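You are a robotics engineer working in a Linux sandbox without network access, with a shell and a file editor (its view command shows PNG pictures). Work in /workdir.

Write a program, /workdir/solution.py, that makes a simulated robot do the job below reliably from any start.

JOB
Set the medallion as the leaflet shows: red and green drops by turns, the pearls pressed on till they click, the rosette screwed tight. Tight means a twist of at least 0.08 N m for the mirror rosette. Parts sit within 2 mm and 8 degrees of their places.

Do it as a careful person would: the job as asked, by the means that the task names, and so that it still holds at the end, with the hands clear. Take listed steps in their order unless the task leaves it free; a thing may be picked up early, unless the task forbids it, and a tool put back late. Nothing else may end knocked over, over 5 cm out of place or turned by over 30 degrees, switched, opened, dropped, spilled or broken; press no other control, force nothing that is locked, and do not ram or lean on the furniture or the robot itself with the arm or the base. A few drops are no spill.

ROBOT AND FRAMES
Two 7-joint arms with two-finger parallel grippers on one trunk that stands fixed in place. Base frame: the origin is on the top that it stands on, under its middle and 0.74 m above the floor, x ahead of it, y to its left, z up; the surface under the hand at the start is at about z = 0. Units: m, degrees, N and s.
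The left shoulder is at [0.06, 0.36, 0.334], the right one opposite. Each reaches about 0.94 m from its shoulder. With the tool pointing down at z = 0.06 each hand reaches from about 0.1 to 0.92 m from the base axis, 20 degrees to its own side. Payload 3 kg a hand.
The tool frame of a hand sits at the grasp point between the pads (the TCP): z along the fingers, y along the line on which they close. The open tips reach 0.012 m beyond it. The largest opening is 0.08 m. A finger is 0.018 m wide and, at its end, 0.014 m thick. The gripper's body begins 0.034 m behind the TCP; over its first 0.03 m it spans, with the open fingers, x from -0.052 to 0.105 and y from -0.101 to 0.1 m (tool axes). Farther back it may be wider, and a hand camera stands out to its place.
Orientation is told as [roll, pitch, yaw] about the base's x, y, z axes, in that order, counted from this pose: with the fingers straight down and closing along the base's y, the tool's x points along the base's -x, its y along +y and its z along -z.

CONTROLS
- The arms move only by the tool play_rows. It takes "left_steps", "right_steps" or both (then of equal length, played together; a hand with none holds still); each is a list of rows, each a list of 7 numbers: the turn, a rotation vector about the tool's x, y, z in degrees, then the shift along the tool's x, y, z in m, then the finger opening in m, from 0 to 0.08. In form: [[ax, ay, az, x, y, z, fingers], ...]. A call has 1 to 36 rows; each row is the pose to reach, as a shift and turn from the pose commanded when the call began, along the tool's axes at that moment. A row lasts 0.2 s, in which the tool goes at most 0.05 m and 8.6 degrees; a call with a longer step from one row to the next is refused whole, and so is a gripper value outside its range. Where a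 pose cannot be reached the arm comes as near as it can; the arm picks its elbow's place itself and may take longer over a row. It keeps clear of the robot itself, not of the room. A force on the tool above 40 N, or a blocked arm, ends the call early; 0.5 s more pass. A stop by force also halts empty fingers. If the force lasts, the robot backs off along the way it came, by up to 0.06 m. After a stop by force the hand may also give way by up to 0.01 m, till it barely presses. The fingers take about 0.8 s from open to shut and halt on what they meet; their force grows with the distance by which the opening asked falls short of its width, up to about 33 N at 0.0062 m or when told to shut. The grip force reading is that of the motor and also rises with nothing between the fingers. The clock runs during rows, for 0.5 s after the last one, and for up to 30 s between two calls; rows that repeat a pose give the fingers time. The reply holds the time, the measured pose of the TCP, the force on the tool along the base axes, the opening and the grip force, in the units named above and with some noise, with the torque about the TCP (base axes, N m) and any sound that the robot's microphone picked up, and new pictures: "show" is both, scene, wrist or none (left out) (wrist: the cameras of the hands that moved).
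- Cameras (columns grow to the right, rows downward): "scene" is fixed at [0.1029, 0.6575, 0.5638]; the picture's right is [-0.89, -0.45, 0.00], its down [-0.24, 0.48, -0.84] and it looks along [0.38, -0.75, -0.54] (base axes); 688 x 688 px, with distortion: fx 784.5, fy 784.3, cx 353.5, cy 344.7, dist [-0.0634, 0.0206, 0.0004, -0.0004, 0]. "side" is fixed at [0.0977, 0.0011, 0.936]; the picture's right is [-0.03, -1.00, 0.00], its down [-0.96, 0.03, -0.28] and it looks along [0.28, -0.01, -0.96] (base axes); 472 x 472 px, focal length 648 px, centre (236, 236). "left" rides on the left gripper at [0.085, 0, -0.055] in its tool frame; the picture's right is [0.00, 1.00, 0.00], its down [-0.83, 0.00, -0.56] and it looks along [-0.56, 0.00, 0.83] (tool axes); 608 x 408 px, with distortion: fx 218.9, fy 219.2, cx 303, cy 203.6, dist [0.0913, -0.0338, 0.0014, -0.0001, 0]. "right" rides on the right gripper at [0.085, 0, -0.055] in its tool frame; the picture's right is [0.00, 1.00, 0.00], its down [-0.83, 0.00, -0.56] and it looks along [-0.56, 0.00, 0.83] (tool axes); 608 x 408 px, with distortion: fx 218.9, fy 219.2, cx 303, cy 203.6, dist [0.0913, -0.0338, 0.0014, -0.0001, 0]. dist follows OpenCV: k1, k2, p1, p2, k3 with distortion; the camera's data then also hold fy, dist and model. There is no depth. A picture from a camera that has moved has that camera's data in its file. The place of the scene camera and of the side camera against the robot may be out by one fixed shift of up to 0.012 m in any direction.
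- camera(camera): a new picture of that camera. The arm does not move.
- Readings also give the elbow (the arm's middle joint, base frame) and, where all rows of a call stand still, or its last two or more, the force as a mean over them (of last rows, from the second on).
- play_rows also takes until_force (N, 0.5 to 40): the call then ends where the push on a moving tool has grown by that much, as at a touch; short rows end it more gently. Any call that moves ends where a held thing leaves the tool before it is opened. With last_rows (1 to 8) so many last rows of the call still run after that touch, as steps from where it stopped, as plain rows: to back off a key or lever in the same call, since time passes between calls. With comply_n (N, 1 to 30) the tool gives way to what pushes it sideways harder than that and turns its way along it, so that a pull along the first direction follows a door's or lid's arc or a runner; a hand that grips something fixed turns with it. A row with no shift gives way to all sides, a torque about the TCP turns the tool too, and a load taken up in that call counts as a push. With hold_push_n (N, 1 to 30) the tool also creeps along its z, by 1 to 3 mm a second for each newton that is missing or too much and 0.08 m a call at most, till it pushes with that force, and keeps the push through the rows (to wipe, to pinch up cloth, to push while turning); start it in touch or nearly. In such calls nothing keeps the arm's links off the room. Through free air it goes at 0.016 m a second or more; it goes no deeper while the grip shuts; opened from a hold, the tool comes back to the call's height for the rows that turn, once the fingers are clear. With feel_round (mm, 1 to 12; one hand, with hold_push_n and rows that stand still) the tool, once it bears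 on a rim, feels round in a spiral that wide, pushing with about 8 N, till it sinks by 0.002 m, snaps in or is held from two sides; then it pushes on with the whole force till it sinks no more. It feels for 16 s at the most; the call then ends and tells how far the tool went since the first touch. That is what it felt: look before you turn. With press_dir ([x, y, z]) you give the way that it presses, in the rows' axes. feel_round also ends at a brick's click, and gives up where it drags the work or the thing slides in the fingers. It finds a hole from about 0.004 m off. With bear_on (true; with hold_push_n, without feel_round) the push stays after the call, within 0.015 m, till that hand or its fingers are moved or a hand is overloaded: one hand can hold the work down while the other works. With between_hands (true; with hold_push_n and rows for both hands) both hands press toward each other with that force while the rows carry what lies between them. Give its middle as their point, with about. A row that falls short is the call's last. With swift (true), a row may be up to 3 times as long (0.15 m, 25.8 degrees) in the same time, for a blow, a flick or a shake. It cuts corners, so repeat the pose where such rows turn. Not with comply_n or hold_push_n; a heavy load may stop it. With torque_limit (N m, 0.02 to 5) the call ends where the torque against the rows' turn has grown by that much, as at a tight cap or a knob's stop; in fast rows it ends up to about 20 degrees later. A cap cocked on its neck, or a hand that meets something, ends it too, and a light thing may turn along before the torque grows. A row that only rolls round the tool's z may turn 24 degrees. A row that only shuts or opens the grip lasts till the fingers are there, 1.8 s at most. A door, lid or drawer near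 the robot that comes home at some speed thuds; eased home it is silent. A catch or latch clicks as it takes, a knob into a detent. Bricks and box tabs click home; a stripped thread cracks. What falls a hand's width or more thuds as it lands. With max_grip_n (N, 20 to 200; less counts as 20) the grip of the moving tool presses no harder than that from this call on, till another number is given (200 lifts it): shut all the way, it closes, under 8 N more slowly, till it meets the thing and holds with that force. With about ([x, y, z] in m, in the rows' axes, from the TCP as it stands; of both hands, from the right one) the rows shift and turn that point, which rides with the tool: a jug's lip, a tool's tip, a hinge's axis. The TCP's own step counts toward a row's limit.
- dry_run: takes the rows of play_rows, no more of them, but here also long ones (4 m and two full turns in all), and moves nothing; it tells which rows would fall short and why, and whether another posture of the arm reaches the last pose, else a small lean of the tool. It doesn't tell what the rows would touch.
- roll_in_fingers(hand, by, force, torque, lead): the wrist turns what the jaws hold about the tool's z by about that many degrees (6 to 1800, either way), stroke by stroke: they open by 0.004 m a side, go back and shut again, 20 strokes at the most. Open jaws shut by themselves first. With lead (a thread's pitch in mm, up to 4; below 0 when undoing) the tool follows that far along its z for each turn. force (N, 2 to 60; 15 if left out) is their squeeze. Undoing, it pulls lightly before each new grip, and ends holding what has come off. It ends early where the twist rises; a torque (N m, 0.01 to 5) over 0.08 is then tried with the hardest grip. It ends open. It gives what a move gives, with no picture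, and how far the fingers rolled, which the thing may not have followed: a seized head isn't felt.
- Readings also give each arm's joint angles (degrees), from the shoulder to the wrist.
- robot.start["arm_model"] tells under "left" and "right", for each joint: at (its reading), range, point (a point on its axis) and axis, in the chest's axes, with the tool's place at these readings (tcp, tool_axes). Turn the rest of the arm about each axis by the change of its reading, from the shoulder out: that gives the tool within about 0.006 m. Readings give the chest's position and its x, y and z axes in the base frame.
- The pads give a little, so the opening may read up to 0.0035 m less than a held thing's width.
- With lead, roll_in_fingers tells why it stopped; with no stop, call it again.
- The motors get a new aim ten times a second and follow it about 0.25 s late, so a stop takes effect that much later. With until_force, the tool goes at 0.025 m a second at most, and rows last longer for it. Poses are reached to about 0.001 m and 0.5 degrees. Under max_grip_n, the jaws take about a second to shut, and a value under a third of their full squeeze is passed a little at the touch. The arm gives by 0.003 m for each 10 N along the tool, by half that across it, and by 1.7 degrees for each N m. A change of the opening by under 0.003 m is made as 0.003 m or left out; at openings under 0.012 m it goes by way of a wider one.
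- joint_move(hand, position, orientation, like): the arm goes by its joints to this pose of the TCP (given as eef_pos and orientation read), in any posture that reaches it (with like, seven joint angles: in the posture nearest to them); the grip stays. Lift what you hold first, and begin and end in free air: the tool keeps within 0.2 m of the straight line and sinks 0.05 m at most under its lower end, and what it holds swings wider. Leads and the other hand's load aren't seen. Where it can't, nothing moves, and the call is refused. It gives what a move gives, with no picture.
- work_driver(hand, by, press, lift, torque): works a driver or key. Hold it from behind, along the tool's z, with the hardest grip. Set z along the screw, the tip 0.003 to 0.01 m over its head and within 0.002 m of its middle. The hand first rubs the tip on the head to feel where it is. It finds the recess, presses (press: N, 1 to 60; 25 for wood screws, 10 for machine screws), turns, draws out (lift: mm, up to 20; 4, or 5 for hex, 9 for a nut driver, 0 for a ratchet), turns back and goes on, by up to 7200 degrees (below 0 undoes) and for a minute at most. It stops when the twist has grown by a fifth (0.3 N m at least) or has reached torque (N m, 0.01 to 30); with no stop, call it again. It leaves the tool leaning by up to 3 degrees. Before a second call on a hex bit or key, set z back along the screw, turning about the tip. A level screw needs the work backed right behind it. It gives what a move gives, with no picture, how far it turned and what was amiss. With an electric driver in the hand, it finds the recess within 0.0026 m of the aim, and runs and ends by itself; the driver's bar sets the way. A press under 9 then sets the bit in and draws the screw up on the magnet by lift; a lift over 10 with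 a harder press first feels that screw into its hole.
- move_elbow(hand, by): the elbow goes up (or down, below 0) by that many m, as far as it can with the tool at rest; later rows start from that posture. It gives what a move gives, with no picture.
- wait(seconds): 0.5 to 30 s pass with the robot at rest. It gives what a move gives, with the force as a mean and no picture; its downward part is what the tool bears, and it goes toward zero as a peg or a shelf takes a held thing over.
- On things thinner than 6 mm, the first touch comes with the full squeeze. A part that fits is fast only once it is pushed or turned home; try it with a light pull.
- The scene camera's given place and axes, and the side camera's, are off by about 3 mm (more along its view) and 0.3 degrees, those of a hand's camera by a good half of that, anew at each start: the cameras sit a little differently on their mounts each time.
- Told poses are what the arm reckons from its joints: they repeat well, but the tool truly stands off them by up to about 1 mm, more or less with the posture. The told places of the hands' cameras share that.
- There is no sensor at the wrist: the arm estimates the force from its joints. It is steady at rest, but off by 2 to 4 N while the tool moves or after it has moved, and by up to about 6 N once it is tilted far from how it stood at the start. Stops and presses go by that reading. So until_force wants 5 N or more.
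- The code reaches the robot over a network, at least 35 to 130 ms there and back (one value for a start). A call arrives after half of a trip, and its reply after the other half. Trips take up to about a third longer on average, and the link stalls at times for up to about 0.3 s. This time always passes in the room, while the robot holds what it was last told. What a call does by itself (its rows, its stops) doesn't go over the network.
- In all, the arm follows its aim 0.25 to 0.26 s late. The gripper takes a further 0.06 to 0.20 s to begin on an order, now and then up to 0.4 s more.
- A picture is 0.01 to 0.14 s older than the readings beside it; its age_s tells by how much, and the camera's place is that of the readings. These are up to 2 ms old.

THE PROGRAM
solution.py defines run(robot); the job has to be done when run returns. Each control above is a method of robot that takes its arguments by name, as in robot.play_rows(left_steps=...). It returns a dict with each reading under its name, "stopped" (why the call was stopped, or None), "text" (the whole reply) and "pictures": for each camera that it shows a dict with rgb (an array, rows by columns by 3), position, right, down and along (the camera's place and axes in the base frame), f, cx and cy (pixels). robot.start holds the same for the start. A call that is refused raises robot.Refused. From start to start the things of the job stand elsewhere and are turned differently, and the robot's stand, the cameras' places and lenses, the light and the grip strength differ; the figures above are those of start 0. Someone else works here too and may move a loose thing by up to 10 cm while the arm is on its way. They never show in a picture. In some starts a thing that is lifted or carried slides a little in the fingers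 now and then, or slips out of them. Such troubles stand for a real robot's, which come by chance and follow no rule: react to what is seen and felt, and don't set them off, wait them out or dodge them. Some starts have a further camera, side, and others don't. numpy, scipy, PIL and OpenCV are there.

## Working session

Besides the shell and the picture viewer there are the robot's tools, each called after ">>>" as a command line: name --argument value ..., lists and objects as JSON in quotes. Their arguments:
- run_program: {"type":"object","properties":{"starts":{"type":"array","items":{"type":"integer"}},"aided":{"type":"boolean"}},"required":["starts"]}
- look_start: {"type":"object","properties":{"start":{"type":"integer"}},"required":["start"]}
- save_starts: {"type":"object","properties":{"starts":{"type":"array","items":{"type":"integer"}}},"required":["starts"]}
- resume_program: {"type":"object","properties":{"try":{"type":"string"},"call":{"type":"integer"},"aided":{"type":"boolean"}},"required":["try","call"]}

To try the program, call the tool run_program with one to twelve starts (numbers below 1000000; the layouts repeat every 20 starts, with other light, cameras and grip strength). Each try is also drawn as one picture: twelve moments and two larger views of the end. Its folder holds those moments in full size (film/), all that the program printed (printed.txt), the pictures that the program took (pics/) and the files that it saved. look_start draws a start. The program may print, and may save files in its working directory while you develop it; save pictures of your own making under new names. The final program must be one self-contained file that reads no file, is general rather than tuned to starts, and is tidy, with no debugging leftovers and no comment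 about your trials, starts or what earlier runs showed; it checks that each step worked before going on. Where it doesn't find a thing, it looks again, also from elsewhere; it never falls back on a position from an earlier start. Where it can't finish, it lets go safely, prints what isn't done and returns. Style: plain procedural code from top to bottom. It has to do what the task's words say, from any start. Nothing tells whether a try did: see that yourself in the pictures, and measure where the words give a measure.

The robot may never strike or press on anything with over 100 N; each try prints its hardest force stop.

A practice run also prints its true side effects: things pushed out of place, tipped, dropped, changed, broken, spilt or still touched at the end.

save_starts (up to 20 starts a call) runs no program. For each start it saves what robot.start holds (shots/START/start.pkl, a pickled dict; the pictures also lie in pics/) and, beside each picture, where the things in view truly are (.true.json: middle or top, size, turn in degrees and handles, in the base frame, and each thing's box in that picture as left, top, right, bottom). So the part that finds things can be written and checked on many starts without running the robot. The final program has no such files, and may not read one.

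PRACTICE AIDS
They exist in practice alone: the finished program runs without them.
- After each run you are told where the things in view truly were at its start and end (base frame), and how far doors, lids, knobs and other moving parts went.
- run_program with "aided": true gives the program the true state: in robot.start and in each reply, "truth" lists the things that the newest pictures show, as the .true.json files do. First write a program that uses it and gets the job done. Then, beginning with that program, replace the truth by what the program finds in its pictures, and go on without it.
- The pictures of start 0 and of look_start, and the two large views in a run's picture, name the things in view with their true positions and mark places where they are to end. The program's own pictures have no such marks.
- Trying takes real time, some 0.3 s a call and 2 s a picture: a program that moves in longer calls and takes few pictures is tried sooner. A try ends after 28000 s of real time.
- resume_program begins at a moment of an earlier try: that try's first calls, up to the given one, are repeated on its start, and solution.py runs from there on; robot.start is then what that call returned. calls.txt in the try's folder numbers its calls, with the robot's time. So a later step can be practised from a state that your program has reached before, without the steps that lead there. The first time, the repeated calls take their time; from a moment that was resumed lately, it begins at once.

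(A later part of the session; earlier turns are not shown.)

>>> run_program --starts '[221,222,223,225,228,234,236,238]'

```text
start 221: the program ran to its end; ended at 1394 s after 872 calls; force stops 0; side effects: none; picture: runs/033_start221/film.png
truly, at the start (base frame, m): red drop stone middle [0.41, 0.202, 0.017], turned -20.0 degrees; green drop stone middle [0.323, -0.242, 0.011], turned -92.0 degrees; red drop stone middle [0.224, -0.02, 0.012], turned -177.0 degrees; green drop stone middle [0.463, -0.098, 0.017], turned 6.0 degrees; red drop stone middle [0.473, -0.044, 0.017], turned -23.0 degrees; green drop stone middle [0.499, 0.051, 0.007], turned 115.0 degrees; half drilled pearl middle [0.35, 0.205, 0.017], turned 90.0 degrees; half drilled pearl middle [0.363, 0.122, 0.017], turned -98.0 degrees; half drilled pearl middle [0.215, 0.219, 0.007], turned 49.0 degrees; half drilled pearl middle [0.338, -0.15, 0.017], turned -139.0 degrees; half drilled pearl middle [0.283, -0.24, 0.007], turned 17.0 degrees; half drilled pearl middle [0.241, -0.082, 0.017], turned 23.0 degrees; mirror rosette middle [0.47, -0.146, 0.022], turned 7.0 degrees; medallion leaflet middle [0.615, -0.015, 0.133], turned -92.0 degrees; reel holder middle [0.53, 0.39, 0.023], turned -90.0 degrees; pearl thread middle [0.408, 0.463, 0.005]
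truly, at the end (base frame, m): red drop stone middle [0.344, 0.026, 0.041], turned 149.0 degrees; green drop stone middle [0.343, -0.002, 0.041], turned -151.0 degrees; red drop stone middle [0.394, 0.026, 0.041], turned 31.0 degrees; green drop stone middle [0.369, 0.041, 0.041], turned 90.0 degrees; red drop stone middle [0.368, -0.018, 0.041], turned -92.0 degrees; green drop stone middle [0.394, -0.004, 0.041], turned -30.0 degrees; half drilled pearl middle [0.343, 0.058, 0.043], turned 103.0 degrees; half drilled pearl middle [0.341, -0.034, 0.043], turned -134.0 degrees; half drilled pearl middle [0.394, -0.035, 0.043], turned -1.0 degrees; half drilled pearl middle [0.396, 0.057, 0.043], turned -154.0 degrees; half drilled pearl middle [0.316, 0.012, 0.043], turned -67.0 degrees; half drilled pearl middle [0.422, 0.011, 0.043], turned 140.0 degrees; mirror rosette middle [0.369, 0.011, 0.046], turned -50.0 degrees; pink kurti middle [0.374, -0.523, 0.032], its own corners (two of the hem, then the upper outer ends) [[0.37, -0.444, 0.001], [0.378, -0.516, 0.001], [0.276, -0.572, 0.001], [0.451, -0.468, 0.001]], the middle of its top edge [0.351, -0.607, 0.005], 20% lying open; pearl thread middle [0.408, 0.463, 0.005]; teal end bead middle [0.335, 0.561, 0.01], turned 90.0 degrees
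The medallion is set.

start 222: the program ran to its end; ended at 1154 s after 780 calls; force stops 0; side effects: none; picture: runs/033_start222/film.png
truly, at the start (base frame, m): red drop stone middle [0.483, 0.073, 0.012], turned 10.0 degrees; green drop stone middle [0.459, -0.323, 0.007], turned -127.0 degrees; red drop stone middle [0.288, -0.176, 0.017], turned 170.0 degrees; green drop stone middle [0.489, -0.041, 0.007], turned 100.0 degrees; red drop stone middle [0.412, -0.201, 0.017], turned -132.0 degrees; green drop stone middle [0.375, -0.157, 0.017], turned 150.0 degrees; half drilled pearl middle [0.36, 0.168, 0.017], turned 161.0 degrees; half drilled pearl middle [0.398, 0.067, 0.017], turned -65.0 degrees; half drilled pearl middle [0.293, 0.126, 0.017], turned -172.0 degrees; half drilled pearl middle [0.423, -0.141, 0.017], turned -81.0 degrees; half drilled pearl middle [0.324, -0.308, 0.007], turned 113.0 degrees; half drilled pearl middle [0.256, -0.107, 0.017], turned 14.0 degrees; mirror rosette middle [0.474, -0.126, 0.022], turned 90.0 degrees; medallion frame middle [0.37, -0.04, 0.026], turned -90.0 degrees; medallion leaflet middle [0.621, -0.155, 0.133], turned -91.0 degrees; blue setting board middle [0.355, -0.04, 0.009], turned -90.0 degrees
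truly, at the end (base frame, m): red drop stone middle [0.395, -0.029, 0.041], turned 27.0 degrees; green drop stone middle [0.394, -0.059, 0.041], turned -33.0 degrees; red drop stone middle [0.368, -0.072, 0.041], turned -95.0 degrees; green drop stone middle [0.343, -0.056, 0.041], turned -153.0 degrees; red drop stone middle [0.345, -0.027, 0.041], turned 149.0 degrees; green drop stone middle [0.371, -0.014, 0.041], turned 86.0 degrees; half drilled pearl middle [0.34, -0.087, 0.043], turned 164.0 degrees; half drilled pearl middle [0.345, 0.005, 0.043], turned -43.0 degrees; half drilled pearl middle [0.393, -0.09, 0.043], turned -166.0 degrees; half drilled pearl middle [0.398, 0.002, 0.043], turned -99.0 degrees; half drilled pearl middle [0.422, -0.045, 0.043], turned 39.0 degrees; half drilled pearl middle [0.316, -0.04, 0.043], turned -59.0 degrees; mirror rosette middle [0.369, -0.043, 0.046], turned 35.0 degrees; pink kurti middle [0.374, -0.573, 0.032], its own corners (two of the hem, then the upper outer ends) [[0.37, -0.494, 0.001], [0.378, -0.566, 0.001], [0.276, -0.622, 0.001], [0.451, -0.518, 0.001]], the middle of its top edge [0.351, -0.657, 0.005], 20% lying open; pearl thread middle [0.408, 0.413, 0.005]; reel holder middle [0.53, 0.34, 0.023], turned -90.0 degrees
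The medallion is set.

start 223: the program ran to its end; ended at 1338 s after 899 calls; force stops 0; side effects: none; picture: runs/033_start223/film.png
truly, at the start (base frame, m): red drop stone middle [0.412, 0.119, 0.017], turned 155.0 degrees; green drop stone middle [0.304, 0.067, 0.017], turned 3.0 degrees; red drop stone middle [0.286, 0.116, 0.017], turned -167.0 degrees; green drop stone middle [0.488, 0.032, 0.007], turned 39.0 degrees; red drop stone middle [0.487, -0.183, 0.012], turned 162.0 degrees; green drop stone middle [0.482, -0.103, 0.012], turned -49.0 degrees; half drilled pearl middle [0.35, 0.155, 0.017], turned 90.0 degrees; half drilled pearl middle [0.352, 0.09, 0.017], turned 90.0 degrees; half drilled pearl middle [0.193, 0.197, 0.007], turned -114.0 degrees; half drilled pearl middle [0.339, -0.165, 0.017], turned 110.0 degrees; half drilled pearl middle [0.247, -0.29, 0.007], turned -42.0 degrees; half drilled pearl middle [0.219, -0.12, 0.007], turned -51.0 degrees; mirror rosette middle [0.402, -0.202, 0.022], turned 148.0 degrees; reel holder middle [0.53, 0.34, 0.023], turned -90.0 degrees; pearl thread middle [0.408, 0.413, 0.005]; medallion leaflet middle [0.625, -0.031, 0.133], turned -91.0 degrees
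truly, at the end (base frame, m): red drop stone middle [0.394, -0.024, 0.041], turned 31.0 degrees; green drop stone middle [0.369, -0.009, 0.041], turned 90.0 degrees; red drop stone middle [0.369, -0.067, 0.041], turned -92.0 degrees; green drop stone middle [0.344, -0.053, 0.041], turned -151.0 degrees; red drop stone middle [0.344, -0.024, 0.041], turned 150.0 degrees; green drop stone middle [0.394, -0.053, 0.041], turned -30.0 degrees; half drilled pearl middle [0.342, 0.008, 0.043], turned 106.0 degrees; half drilled pearl middle [0.395, 0.008, 0.043], turned 41.0 degrees; half drilled pearl middle [0.396, -0.084, 0.043], turned -169.0 degrees; half drilled pearl middle [0.343, -0.084, 0.043], turned 50.0 degrees; half drilled pearl middle [0.316, -0.038, 0.043], turned -92.0 degrees; half drilled pearl middle [0.422, -0.038, 0.043], turned -55.0 degrees; mirror rosette middle [0.369, -0.038, 0.046], turned 167.0 degrees; pink kurti middle [0.375, -0.573, 0.032], its own corners (two of the hem, then the upper outer ends) [[0.37, -0.494, 0.001], [0.378, -0.566, 0.001], [0.276, -0.622, 0.001], [0.451, -0.518, 0.001]], the middle of its top edge [0.352, -0.657, 0.005], 20% lying open; pearl thread middle [0.408, 0.413, 0.005]; reel holder middle [0.53, 0.34, 0.023], turned -90.0 degrees
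The medallion is set.

start 225: the program ran to its end; ended at 1086 s after 731 calls; force stops 0; side effects: none; picture: runs/033_start225/film.png
truly, at the start (base frame, m): red drop stone middle [0.395, 0.087, 0.017], turned -5.0 degrees; green drop stone middle [0.372, -0.322, 0.007], turned -71.0 degrees; red drop stone middle [0.219, 0.146, 0.007], turned 98.0 degrees; green drop stone middle [0.463, 0.087, 0.017], turned 50.0 degrees; red drop stone middle [0.392, -0.243, 0.017], turned 164.0 degrees; green drop stone middle [0.491, -0.162, 0.007], turned 91.0 degrees; half drilled pearl middle [0.398, 0.171, 0.017], turned -129.0 degrees; half drilled pearl middle [0.352, 0.09, 0.017], turned 90.0 degrees; half drilled pearl middle [0.271, 0.182, 0.017], turned 33.0 degrees; half drilled pearl middle [0.359, -0.145, 0.017], turned 42.0 degrees; half drilled pearl middle [0.278, -0.301, 0.007], turned 65.0 degrees; half drilled pearl middle [0.275, -0.127, 0.017], turned 62.0 degrees; mirror rosette middle [0.467, -0.227, 0.022], turned 60.0 degrees; reel holder middle [0.53, 0.34, 0.023], turned -90.0 degrees; medallion frame middle [0.37, -0.04, 0.026], turned -90.0 degrees; medallion leaflet middle [0.615, -0.069, 0.133], turned -90.0 degrees
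truly, at the end (base frame, m): red drop stone middle [0.369, -0.07, 0.041], turned -91.0 degrees; green drop stone middle [0.344, -0.055, 0.041], turned -151.0 degrees; red drop stone middle [0.395, -0.026, 0.041], turned 30.0 degrees; green drop stone middle [0.37, -0.012, 0.041], turned 90.0 degrees; red drop stone middle [0.344, -0.026, 0.041], turned 150.0 degrees; green drop stone middle [0.394, -0.055, 0.041], turned -30.0 degrees; half drilled pearl middle [0.343, 0.005, 0.043], turned -115.0 degrees; half drilled pearl middle [0.396, -0.087, 0.043], turned 109.0 degrees; half drilled pearl middle [0.396, 0.005, 0.043], turned -24.0 degrees; half drilled pearl middle [0.343, -0.086, 0.043], turned 22.0 degrees; half drilled pearl middle [0.422, -0.041, 0.043], turned -9.0 degrees; half drilled pearl middle [0.316, -0.04, 0.043], turned -9.0 degrees; mirror rosette middle [0.369, -0.041, 0.046], turned 119.0 degrees; pink kurti middle [0.375, -0.573, 0.032], its own corners (two of the hem, then the upper outer ends) [[0.37, -0.494, 0.001], [0.378, -0.566, 0.001], [0.276, -0.622, 0.001], [0.451, -0.518, 0.001]], the middle of its top edge [0.352, -0.657, 0.005], 20% lying open; teal end bead middle [0.335, 0.511, 0.01], turned 90.0 degrees; pearl thread middle [0.408, 0.413, 0.005]
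The medallion is set.

start 228: the program ran to its end; ended at 1154 s after 736 calls; force stops 0; side effects: none; picture: runs/033_start228/film.png
truly, at the start (base frame, m): red drop stone middle [0.436, 0.146, 0.017], turned 4.0 degrees; green drop stone middle [0.262, 0.028, 0.017], turned -48.0 degrees; red drop stone middle [0.338, 0.226, 0.007], turned 51.0 degrees; green drop stone middle [0.394, 0.062, 0.017], turned -62.0 degrees; red drop stone middle [0.5, -0.245, 0.007], turned 101.0 degrees; green drop stone middle [0.345, -0.243, 0.017], turned 30.0 degrees; half drilled pearl middle [0.361, 0.151, 0.017], turned 135.0 degrees; half drilled pearl middle [0.365, 0.118, 0.017], turned -172.0 degrees; half drilled pearl middle [0.227, 0.148, 0.007], turned 159.0 degrees; half drilled pearl middle [0.357, -0.192, 0.017], turned 90.0 degrees; half drilled pearl middle [0.29, -0.254, 0.017], turned -149.0 degrees; half drilled pearl middle [0.242, -0.09, 0.017], turned 0.0 degrees; mirror rosette middle [0.486, -0.187, 0.015], turned 103.0 degrees; medallion leaflet middle [0.627, -0.013, 0.133], turned -89.0 degrees; reel holder middle [0.53, 0.34, 0.023], turned -90.0 degrees; medallion frame middle [0.37, -0.04, 0.026], turned -90.0 degrees
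truly, at the end (base frame, m): red drop stone middle [0.37, -0.071, 0.041], turned -90.0 degrees; green drop stone middle [0.395, -0.056, 0.041], turned -30.0 degrees; red drop stone middle [0.345, -0.027, 0.041], turned 150.0 degrees; green drop stone middle [0.346, -0.056, 0.041], turned -151.0 degrees; red drop stone middle [0.395, -0.027, 0.041], turned 31.0 degrees; green drop stone middle [0.37, -0.013, 0.041], turned 90.0 degrees; half drilled pearl middle [0.344, 0.004, 0.043], turned 89.0 degrees; half drilled pearl middle [0.397, 0.004, 0.043], turned 154.0 degrees; half drilled pearl middle [0.423, -0.041, 0.043], turned -21.0 degrees; half drilled pearl middle [0.344, -0.087, 0.043], turned 65.0 degrees; half drilled pearl middle [0.397, -0.087, 0.043], turned -132.0 degrees; half drilled pearl middle [0.317, -0.042, 0.043], turned -36.0 degrees; mirror rosette middle [0.37, -0.042, 0.046], turned 178.0 degrees; pink kurti middle [0.375, -0.573, 0.032], its own corners (two of the hem, then the upper outer ends) [[0.37, -0.494, 0.001], [0.378, -0.566, 0.001], [0.276, -0.622, 0.001], [0.451, -0.518, 0.001]], the middle of its top edge [0.352, -0.657, 0.005], 20% lying open; pearl thread middle [0.408, 0.413, 0.005]; reel holder middle [0.53, 0.34, 0.023], turned -90.0 degrees
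The medallion is set.

start 234: the program ran to its end; ended at 1431 s after 866 calls; force stops 0; side effects: none; picture: runs/033_start234/film.png
truly, at the start (base frame, m): red drop stone middle [0.512, 0.116, 0.007], turned -83.0 degrees; green drop stone middle [0.239, -0.153, 0.017], turned 127.0 degrees; red drop stone middle [0.356, 0.35, 0.007], turned -28.0 degrees; green drop stone middle [0.469, -0.112, 0.017], turned -1.0 degrees; red drop stone middle [0.466, -0.144, 0.017], turned 176.0 degrees; green drop stone middle [0.381, -0.158, 0.017], turned -136.0 degrees; half drilled pearl middle [0.399, 0.218, 0.017], turned 174.0 degrees; half drilled pearl middle [0.368, 0.195, 0.017], turned 86.0 degrees; half drilled pearl middle [0.295, 0.326, 0.007], turned -17.0 degrees; half drilled pearl middle [0.355, -0.075, 0.017], turned 90.0 degrees; half drilled pearl middle [0.283, -0.199, 0.007], turned 107.0 degrees; half drilled pearl middle [0.222, 0.014, 0.007], turned 43.0 degrees; mirror rosette middle [0.423, -0.07, 0.022], turned 90.0 degrees; medallion leaflet middle [0.622, 0.037, 0.133], turned -92.0 degrees; reel holder middle [0.53, 0.44, 0.023], turned -90.0 degrees; medallion frame middle [0.37, 0.06, 0.026], turned -90.0 degrees
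truly, at the end (base frame, m): red drop stone middle [0.397, 0.074, 0.041], turned 31.0 degrees; green drop stone middle [0.371, 0.088, 0.041], turned 90.0 degrees; red drop stone middle [0.346, 0.073, 0.041], turned 150.0 degrees; green drop stone middle [0.347, 0.044, 0.041], turned -150.0 degrees; red drop stone middle [0.372, 0.03, 0.041], turned -89.0 degrees; green drop stone middle [0.397, 0.044, 0.041], turned -29.0 degrees; half drilled pearl middle [0.399, 0.013, 0.043], turned -174.0 degrees; half drilled pearl middle [0.345, 0.104, 0.043], turned 171.0 degrees; half drilled pearl middle [0.319, 0.058, 0.043], turned 64.0 degrees; half drilled pearl middle [0.346, 0.013, 0.043], turned 77.0 degrees; half drilled pearl middle [0.398, 0.105, 0.043], turned 87.0 degrees; half drilled pearl middle [0.425, 0.059, 0.043], turned 42.0 degrees; mirror rosette middle [0.372, 0.059, 0.046], turned -74.0 degrees; pink kurti middle [0.374, -0.473, 0.032], its own corners (two of the hem, then the upper outer ends) [[0.37, -0.394, 0.001], [0.378, -0.466, 0.001], [0.276, -0.522, 0.001], [0.451, -0.418, 0.001]], the middle of its top edge [0.352, -0.557, 0.005], 20% lying open; pearl thread middle [0.408, 0.513, 0.005]; teal end bead middle [0.335, 0.611, 0.01], turned 90.0 degrees
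The medallion is set.

start 236: the program ran to its end; ended at 1170 s after 769 calls; force stops 0; side effects: none; picture: runs/033_start236/film.png
truly, at the start (base frame, m): red drop stone middle [0.41, 0.11, 0.017], turned -21.0 degrees; green drop stone middle [0.246, -0.187, 0.017], turned 110.0 degrees; red drop stone middle [0.259, -0.036, 0.017], turned 102.0 degrees; green drop stone middle [0.458, 0.1, 0.017], turned 48.0 degrees; red drop stone middle [0.501, -0.131, 0.007], turned -58.0 degrees; green drop stone middle [0.368, -0.14, 0.017], turned 142.0 degrees; half drilled pearl middle [0.35, 0.155, 0.017], turned 90.0 degrees; half drilled pearl middle [0.358, 0.124, 0.017], turned -74.0 degrees; half drilled pearl middle [0.25, 0.155, 0.017], turned 60.0 degrees; half drilled pearl middle [0.378, -0.203, 0.017], turned 115.0 degrees; half drilled pearl middle [0.331, -0.288, 0.007], turned -53.0 degrees; half drilled pearl middle [0.246, -0.116, 0.017], turned -122.0 degrees; mirror rosette middle [0.442, -0.211, 0.022], turned -36.0 degrees; medallion frame middle [0.37, -0.04, 0.026], turned -90.0 degrees; blue setting board middle [0.355, -0.04, 0.009], turned -90.0 degrees; medallion leaflet middle [0.627, -0.016, 0.133], turned -91.0 degrees
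truly, at the end (base frame, m): red drop stone middle [0.366, -0.07, 0.041], turned -101.0 degrees; green drop stone middle [0.392, -0.061, 0.041], turned -40.0 degrees; red drop stone middle [0.397, -0.032, 0.041], turned 21.0 degrees; green drop stone middle [0.343, -0.052, 0.041], turned -160.0 degrees; red drop stone middle [0.348, -0.024, 0.041], turned 140.0 degrees; green drop stone middle [0.375, -0.014, 0.041], turned 79.0 degrees; half drilled pearl middle [0.404, -0.002, 0.043], turned 39.0 degrees; half drilled pearl middle [0.352, 0.008, 0.043], turned -58.0 degrees; half drilled pearl middle [0.423, -0.051, 0.043], turned -70.0 degrees; half drilled pearl middle [0.336, -0.083, 0.043], turned 89.0 degrees; half drilled pearl middle [0.388, -0.092, 0.043], turned -28.0 degrees; half drilled pearl middle [0.318, -0.033, 0.043], turned 162.0 degrees; mirror rosette middle [0.37, -0.042, 0.046], turned -17.0 degrees; pink kurti middle [0.375, -0.573, 0.032], its own corners (two of the hem, then the upper outer ends) [[0.37, -0.494, 0.001], [0.378, -0.566, 0.001], [0.276, -0.622, 0.001], [0.451, -0.518, 0.001]], the middle of its top edge [0.352, -0.657, 0.005], 20% lying open; pearl thread middle [0.408, 0.413, 0.005]; reel holder middle [0.53, 0.34, 0.023], turned -90.0 degrees
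The medallion is set.

start 238: the program ran to its end; ended at 1418 s after 947 calls; force stops 0; side effects: none; picture: runs/033_start238/film.png
truly, at the start (base frame, m): red drop stone middle [0.349, -0.168, 0.017], turned -179.0 degrees; green drop stone middle [0.225, -0.258, 0.007], turned -97.0 degrees; red drop stone middle [0.311, 0.155, 0.017], turned -123.0 degrees; green drop stone middle [0.468, 0.163, 0.017], turned 101.0 degrees; red drop stone middle [0.463, -0.095, 0.017], turned 93.0 degrees; green drop stone middle [0.49, 0.001, 0.007], turned 75.0 degrees; half drilled pearl middle [0.403, 0.143, 0.017], turned -178.0 degrees; half drilled pearl middle [0.36, 0.122, 0.017], turned -14.0 degrees; half drilled pearl middle [0.252, 0.178, 0.017], turned 150.0 degrees; half drilled pearl middle [0.358, -0.206, 0.017], turned -177.0 degrees; half drilled pearl middle [0.315, -0.294, 0.007], turned -88.0 degrees; half drilled pearl middle [0.24, -0.073, 0.017], turned -25.0 degrees; mirror rosette middle [0.487, -0.179, 0.014], turned -107.0 degrees; medallion leaflet middle [0.63, -0.035, 0.133], turned -90.0 degrees; medallion frame middle [0.37, -0.04, 0.026], turned -90.0 degrees; blue setting board middle [0.355, -0.04, 0.009], turned -90.0 degrees
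truly, at the end (base frame, m): red drop stone middle [0.371, -0.07, 0.041], turned -91.0 degrees; green drop stone middle [0.397, -0.056, 0.041], turned -30.0 degrees; red drop stone middle [0.347, -0.026, 0.041], turned 149.0 degrees; green drop stone middle [0.372, -0.012, 0.041], turned 89.0 degrees; red drop stone middle [0.396, -0.027, 0.041], turned 30.0 degrees; green drop stone middle [0.347, -0.055, 0.041], turned -152.0 degrees; half drilled pearl middle [0.346, 0.005, 0.043], turned -169.0 degrees; half drilled pearl middle [0.399, 0.004, 0.043], turned -49.0 degrees; half drilled pearl middle [0.318, -0.04, 0.043], turned -147.0 degrees; half drilled pearl middle [0.344, -0.087, 0.043], turned 169.0 degrees; half drilled pearl middle [0.397, -0.087, 0.043], turned 10.0 degrees; half drilled pearl middle [0.424, -0.042, 0.043], turned -131.0 degrees; mirror rosette middle [0.371, -0.041, 0.046], turned -37.0 degrees; pink kurti middle [0.375, -0.573, 0.032], its own corners (two of the hem, then the upper outer ends) [[0.37, -0.494, 0.001], [0.378, -0.566, 0.001], [0.276, -0.622, 0.001], [0.451, -0.518, 0.001]], the middle of its top edge [0.352, -0.657, 0.005], 20% lying open; pearl thread middle [0.408, 0.413, 0.005]; reel holder middle [0.53, 0.34, 0.023], turned -90.0 degrees
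The medallion is set.
```

View /workdir/runs/033_start236/film.png

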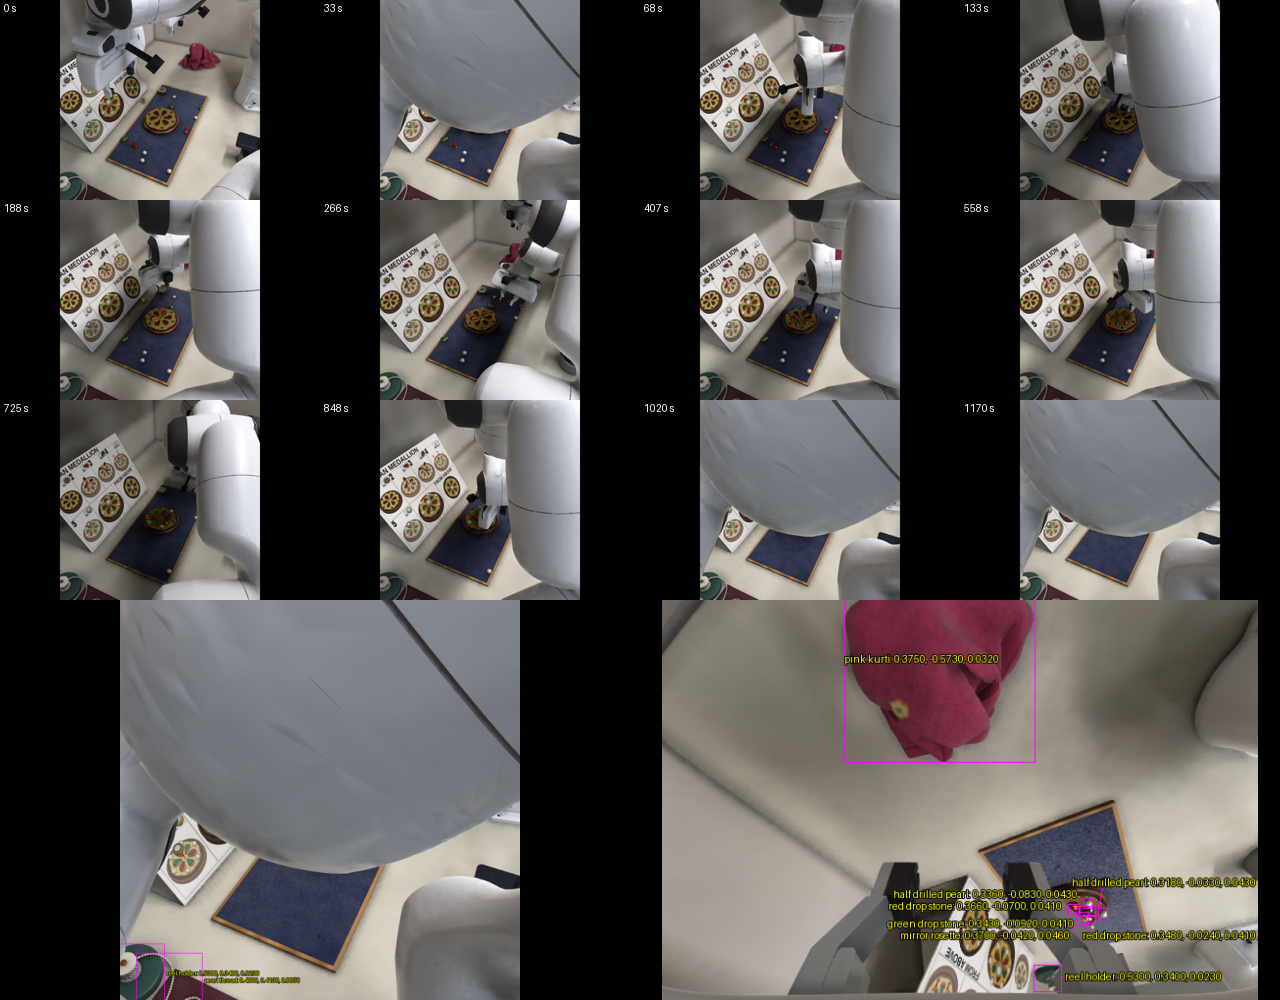

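```bash
cd /workdir && cmp solution.py dev/final_b.py && echo same; ls runs/033_start236; for d in runs/032_* runs/033_*; do echo "$d: $(tr '\n' '|' < $d/printed.txt | cut -c1-200)"; done; head -5 runs/033_start236/calls.txt; grep -il -E "thud|slip|left the" runs/03[23]_*/calls.txt
```

```text
same
calls.txt
film
film.png
pics
printed.txt
solution.py
runs/032_start200: The medallion is set.|
runs/032_start204: The medallion is set.|
runs/032_start206: The medallion is set.|
runs/032_start207: The medallion is set.|
runs/032_start209: The medallion is set.|
runs/032_start210: The medallion is set.|
runs/032_start211: The medallion is set.|
runs/032_start212: The medallion is set.|
runs/032_start213: The medallion is set.|
runs/032_start215: The medallion is set.|
runs/032_start217: The medallion is set.|
runs/032_start219: The medallion is set.|
runs/033_start221: The medallion is set.|
runs/033_start222: The medallion is set.|
runs/033_start223: The medallion is set.|
runs/033_start225: The medallion is set.|
runs/033_start228: The medallion is set.|
runs/033_start234: The medallion is set.|
runs/033_start236: The medallion is set.|
runs/033_start238: The medallion is set.|
1 1.2 s play_rows
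2 2.4 s play_rows
3 5.9 s joint_move
4 6.8 s play_rows
5 9.7 s joint_move
```

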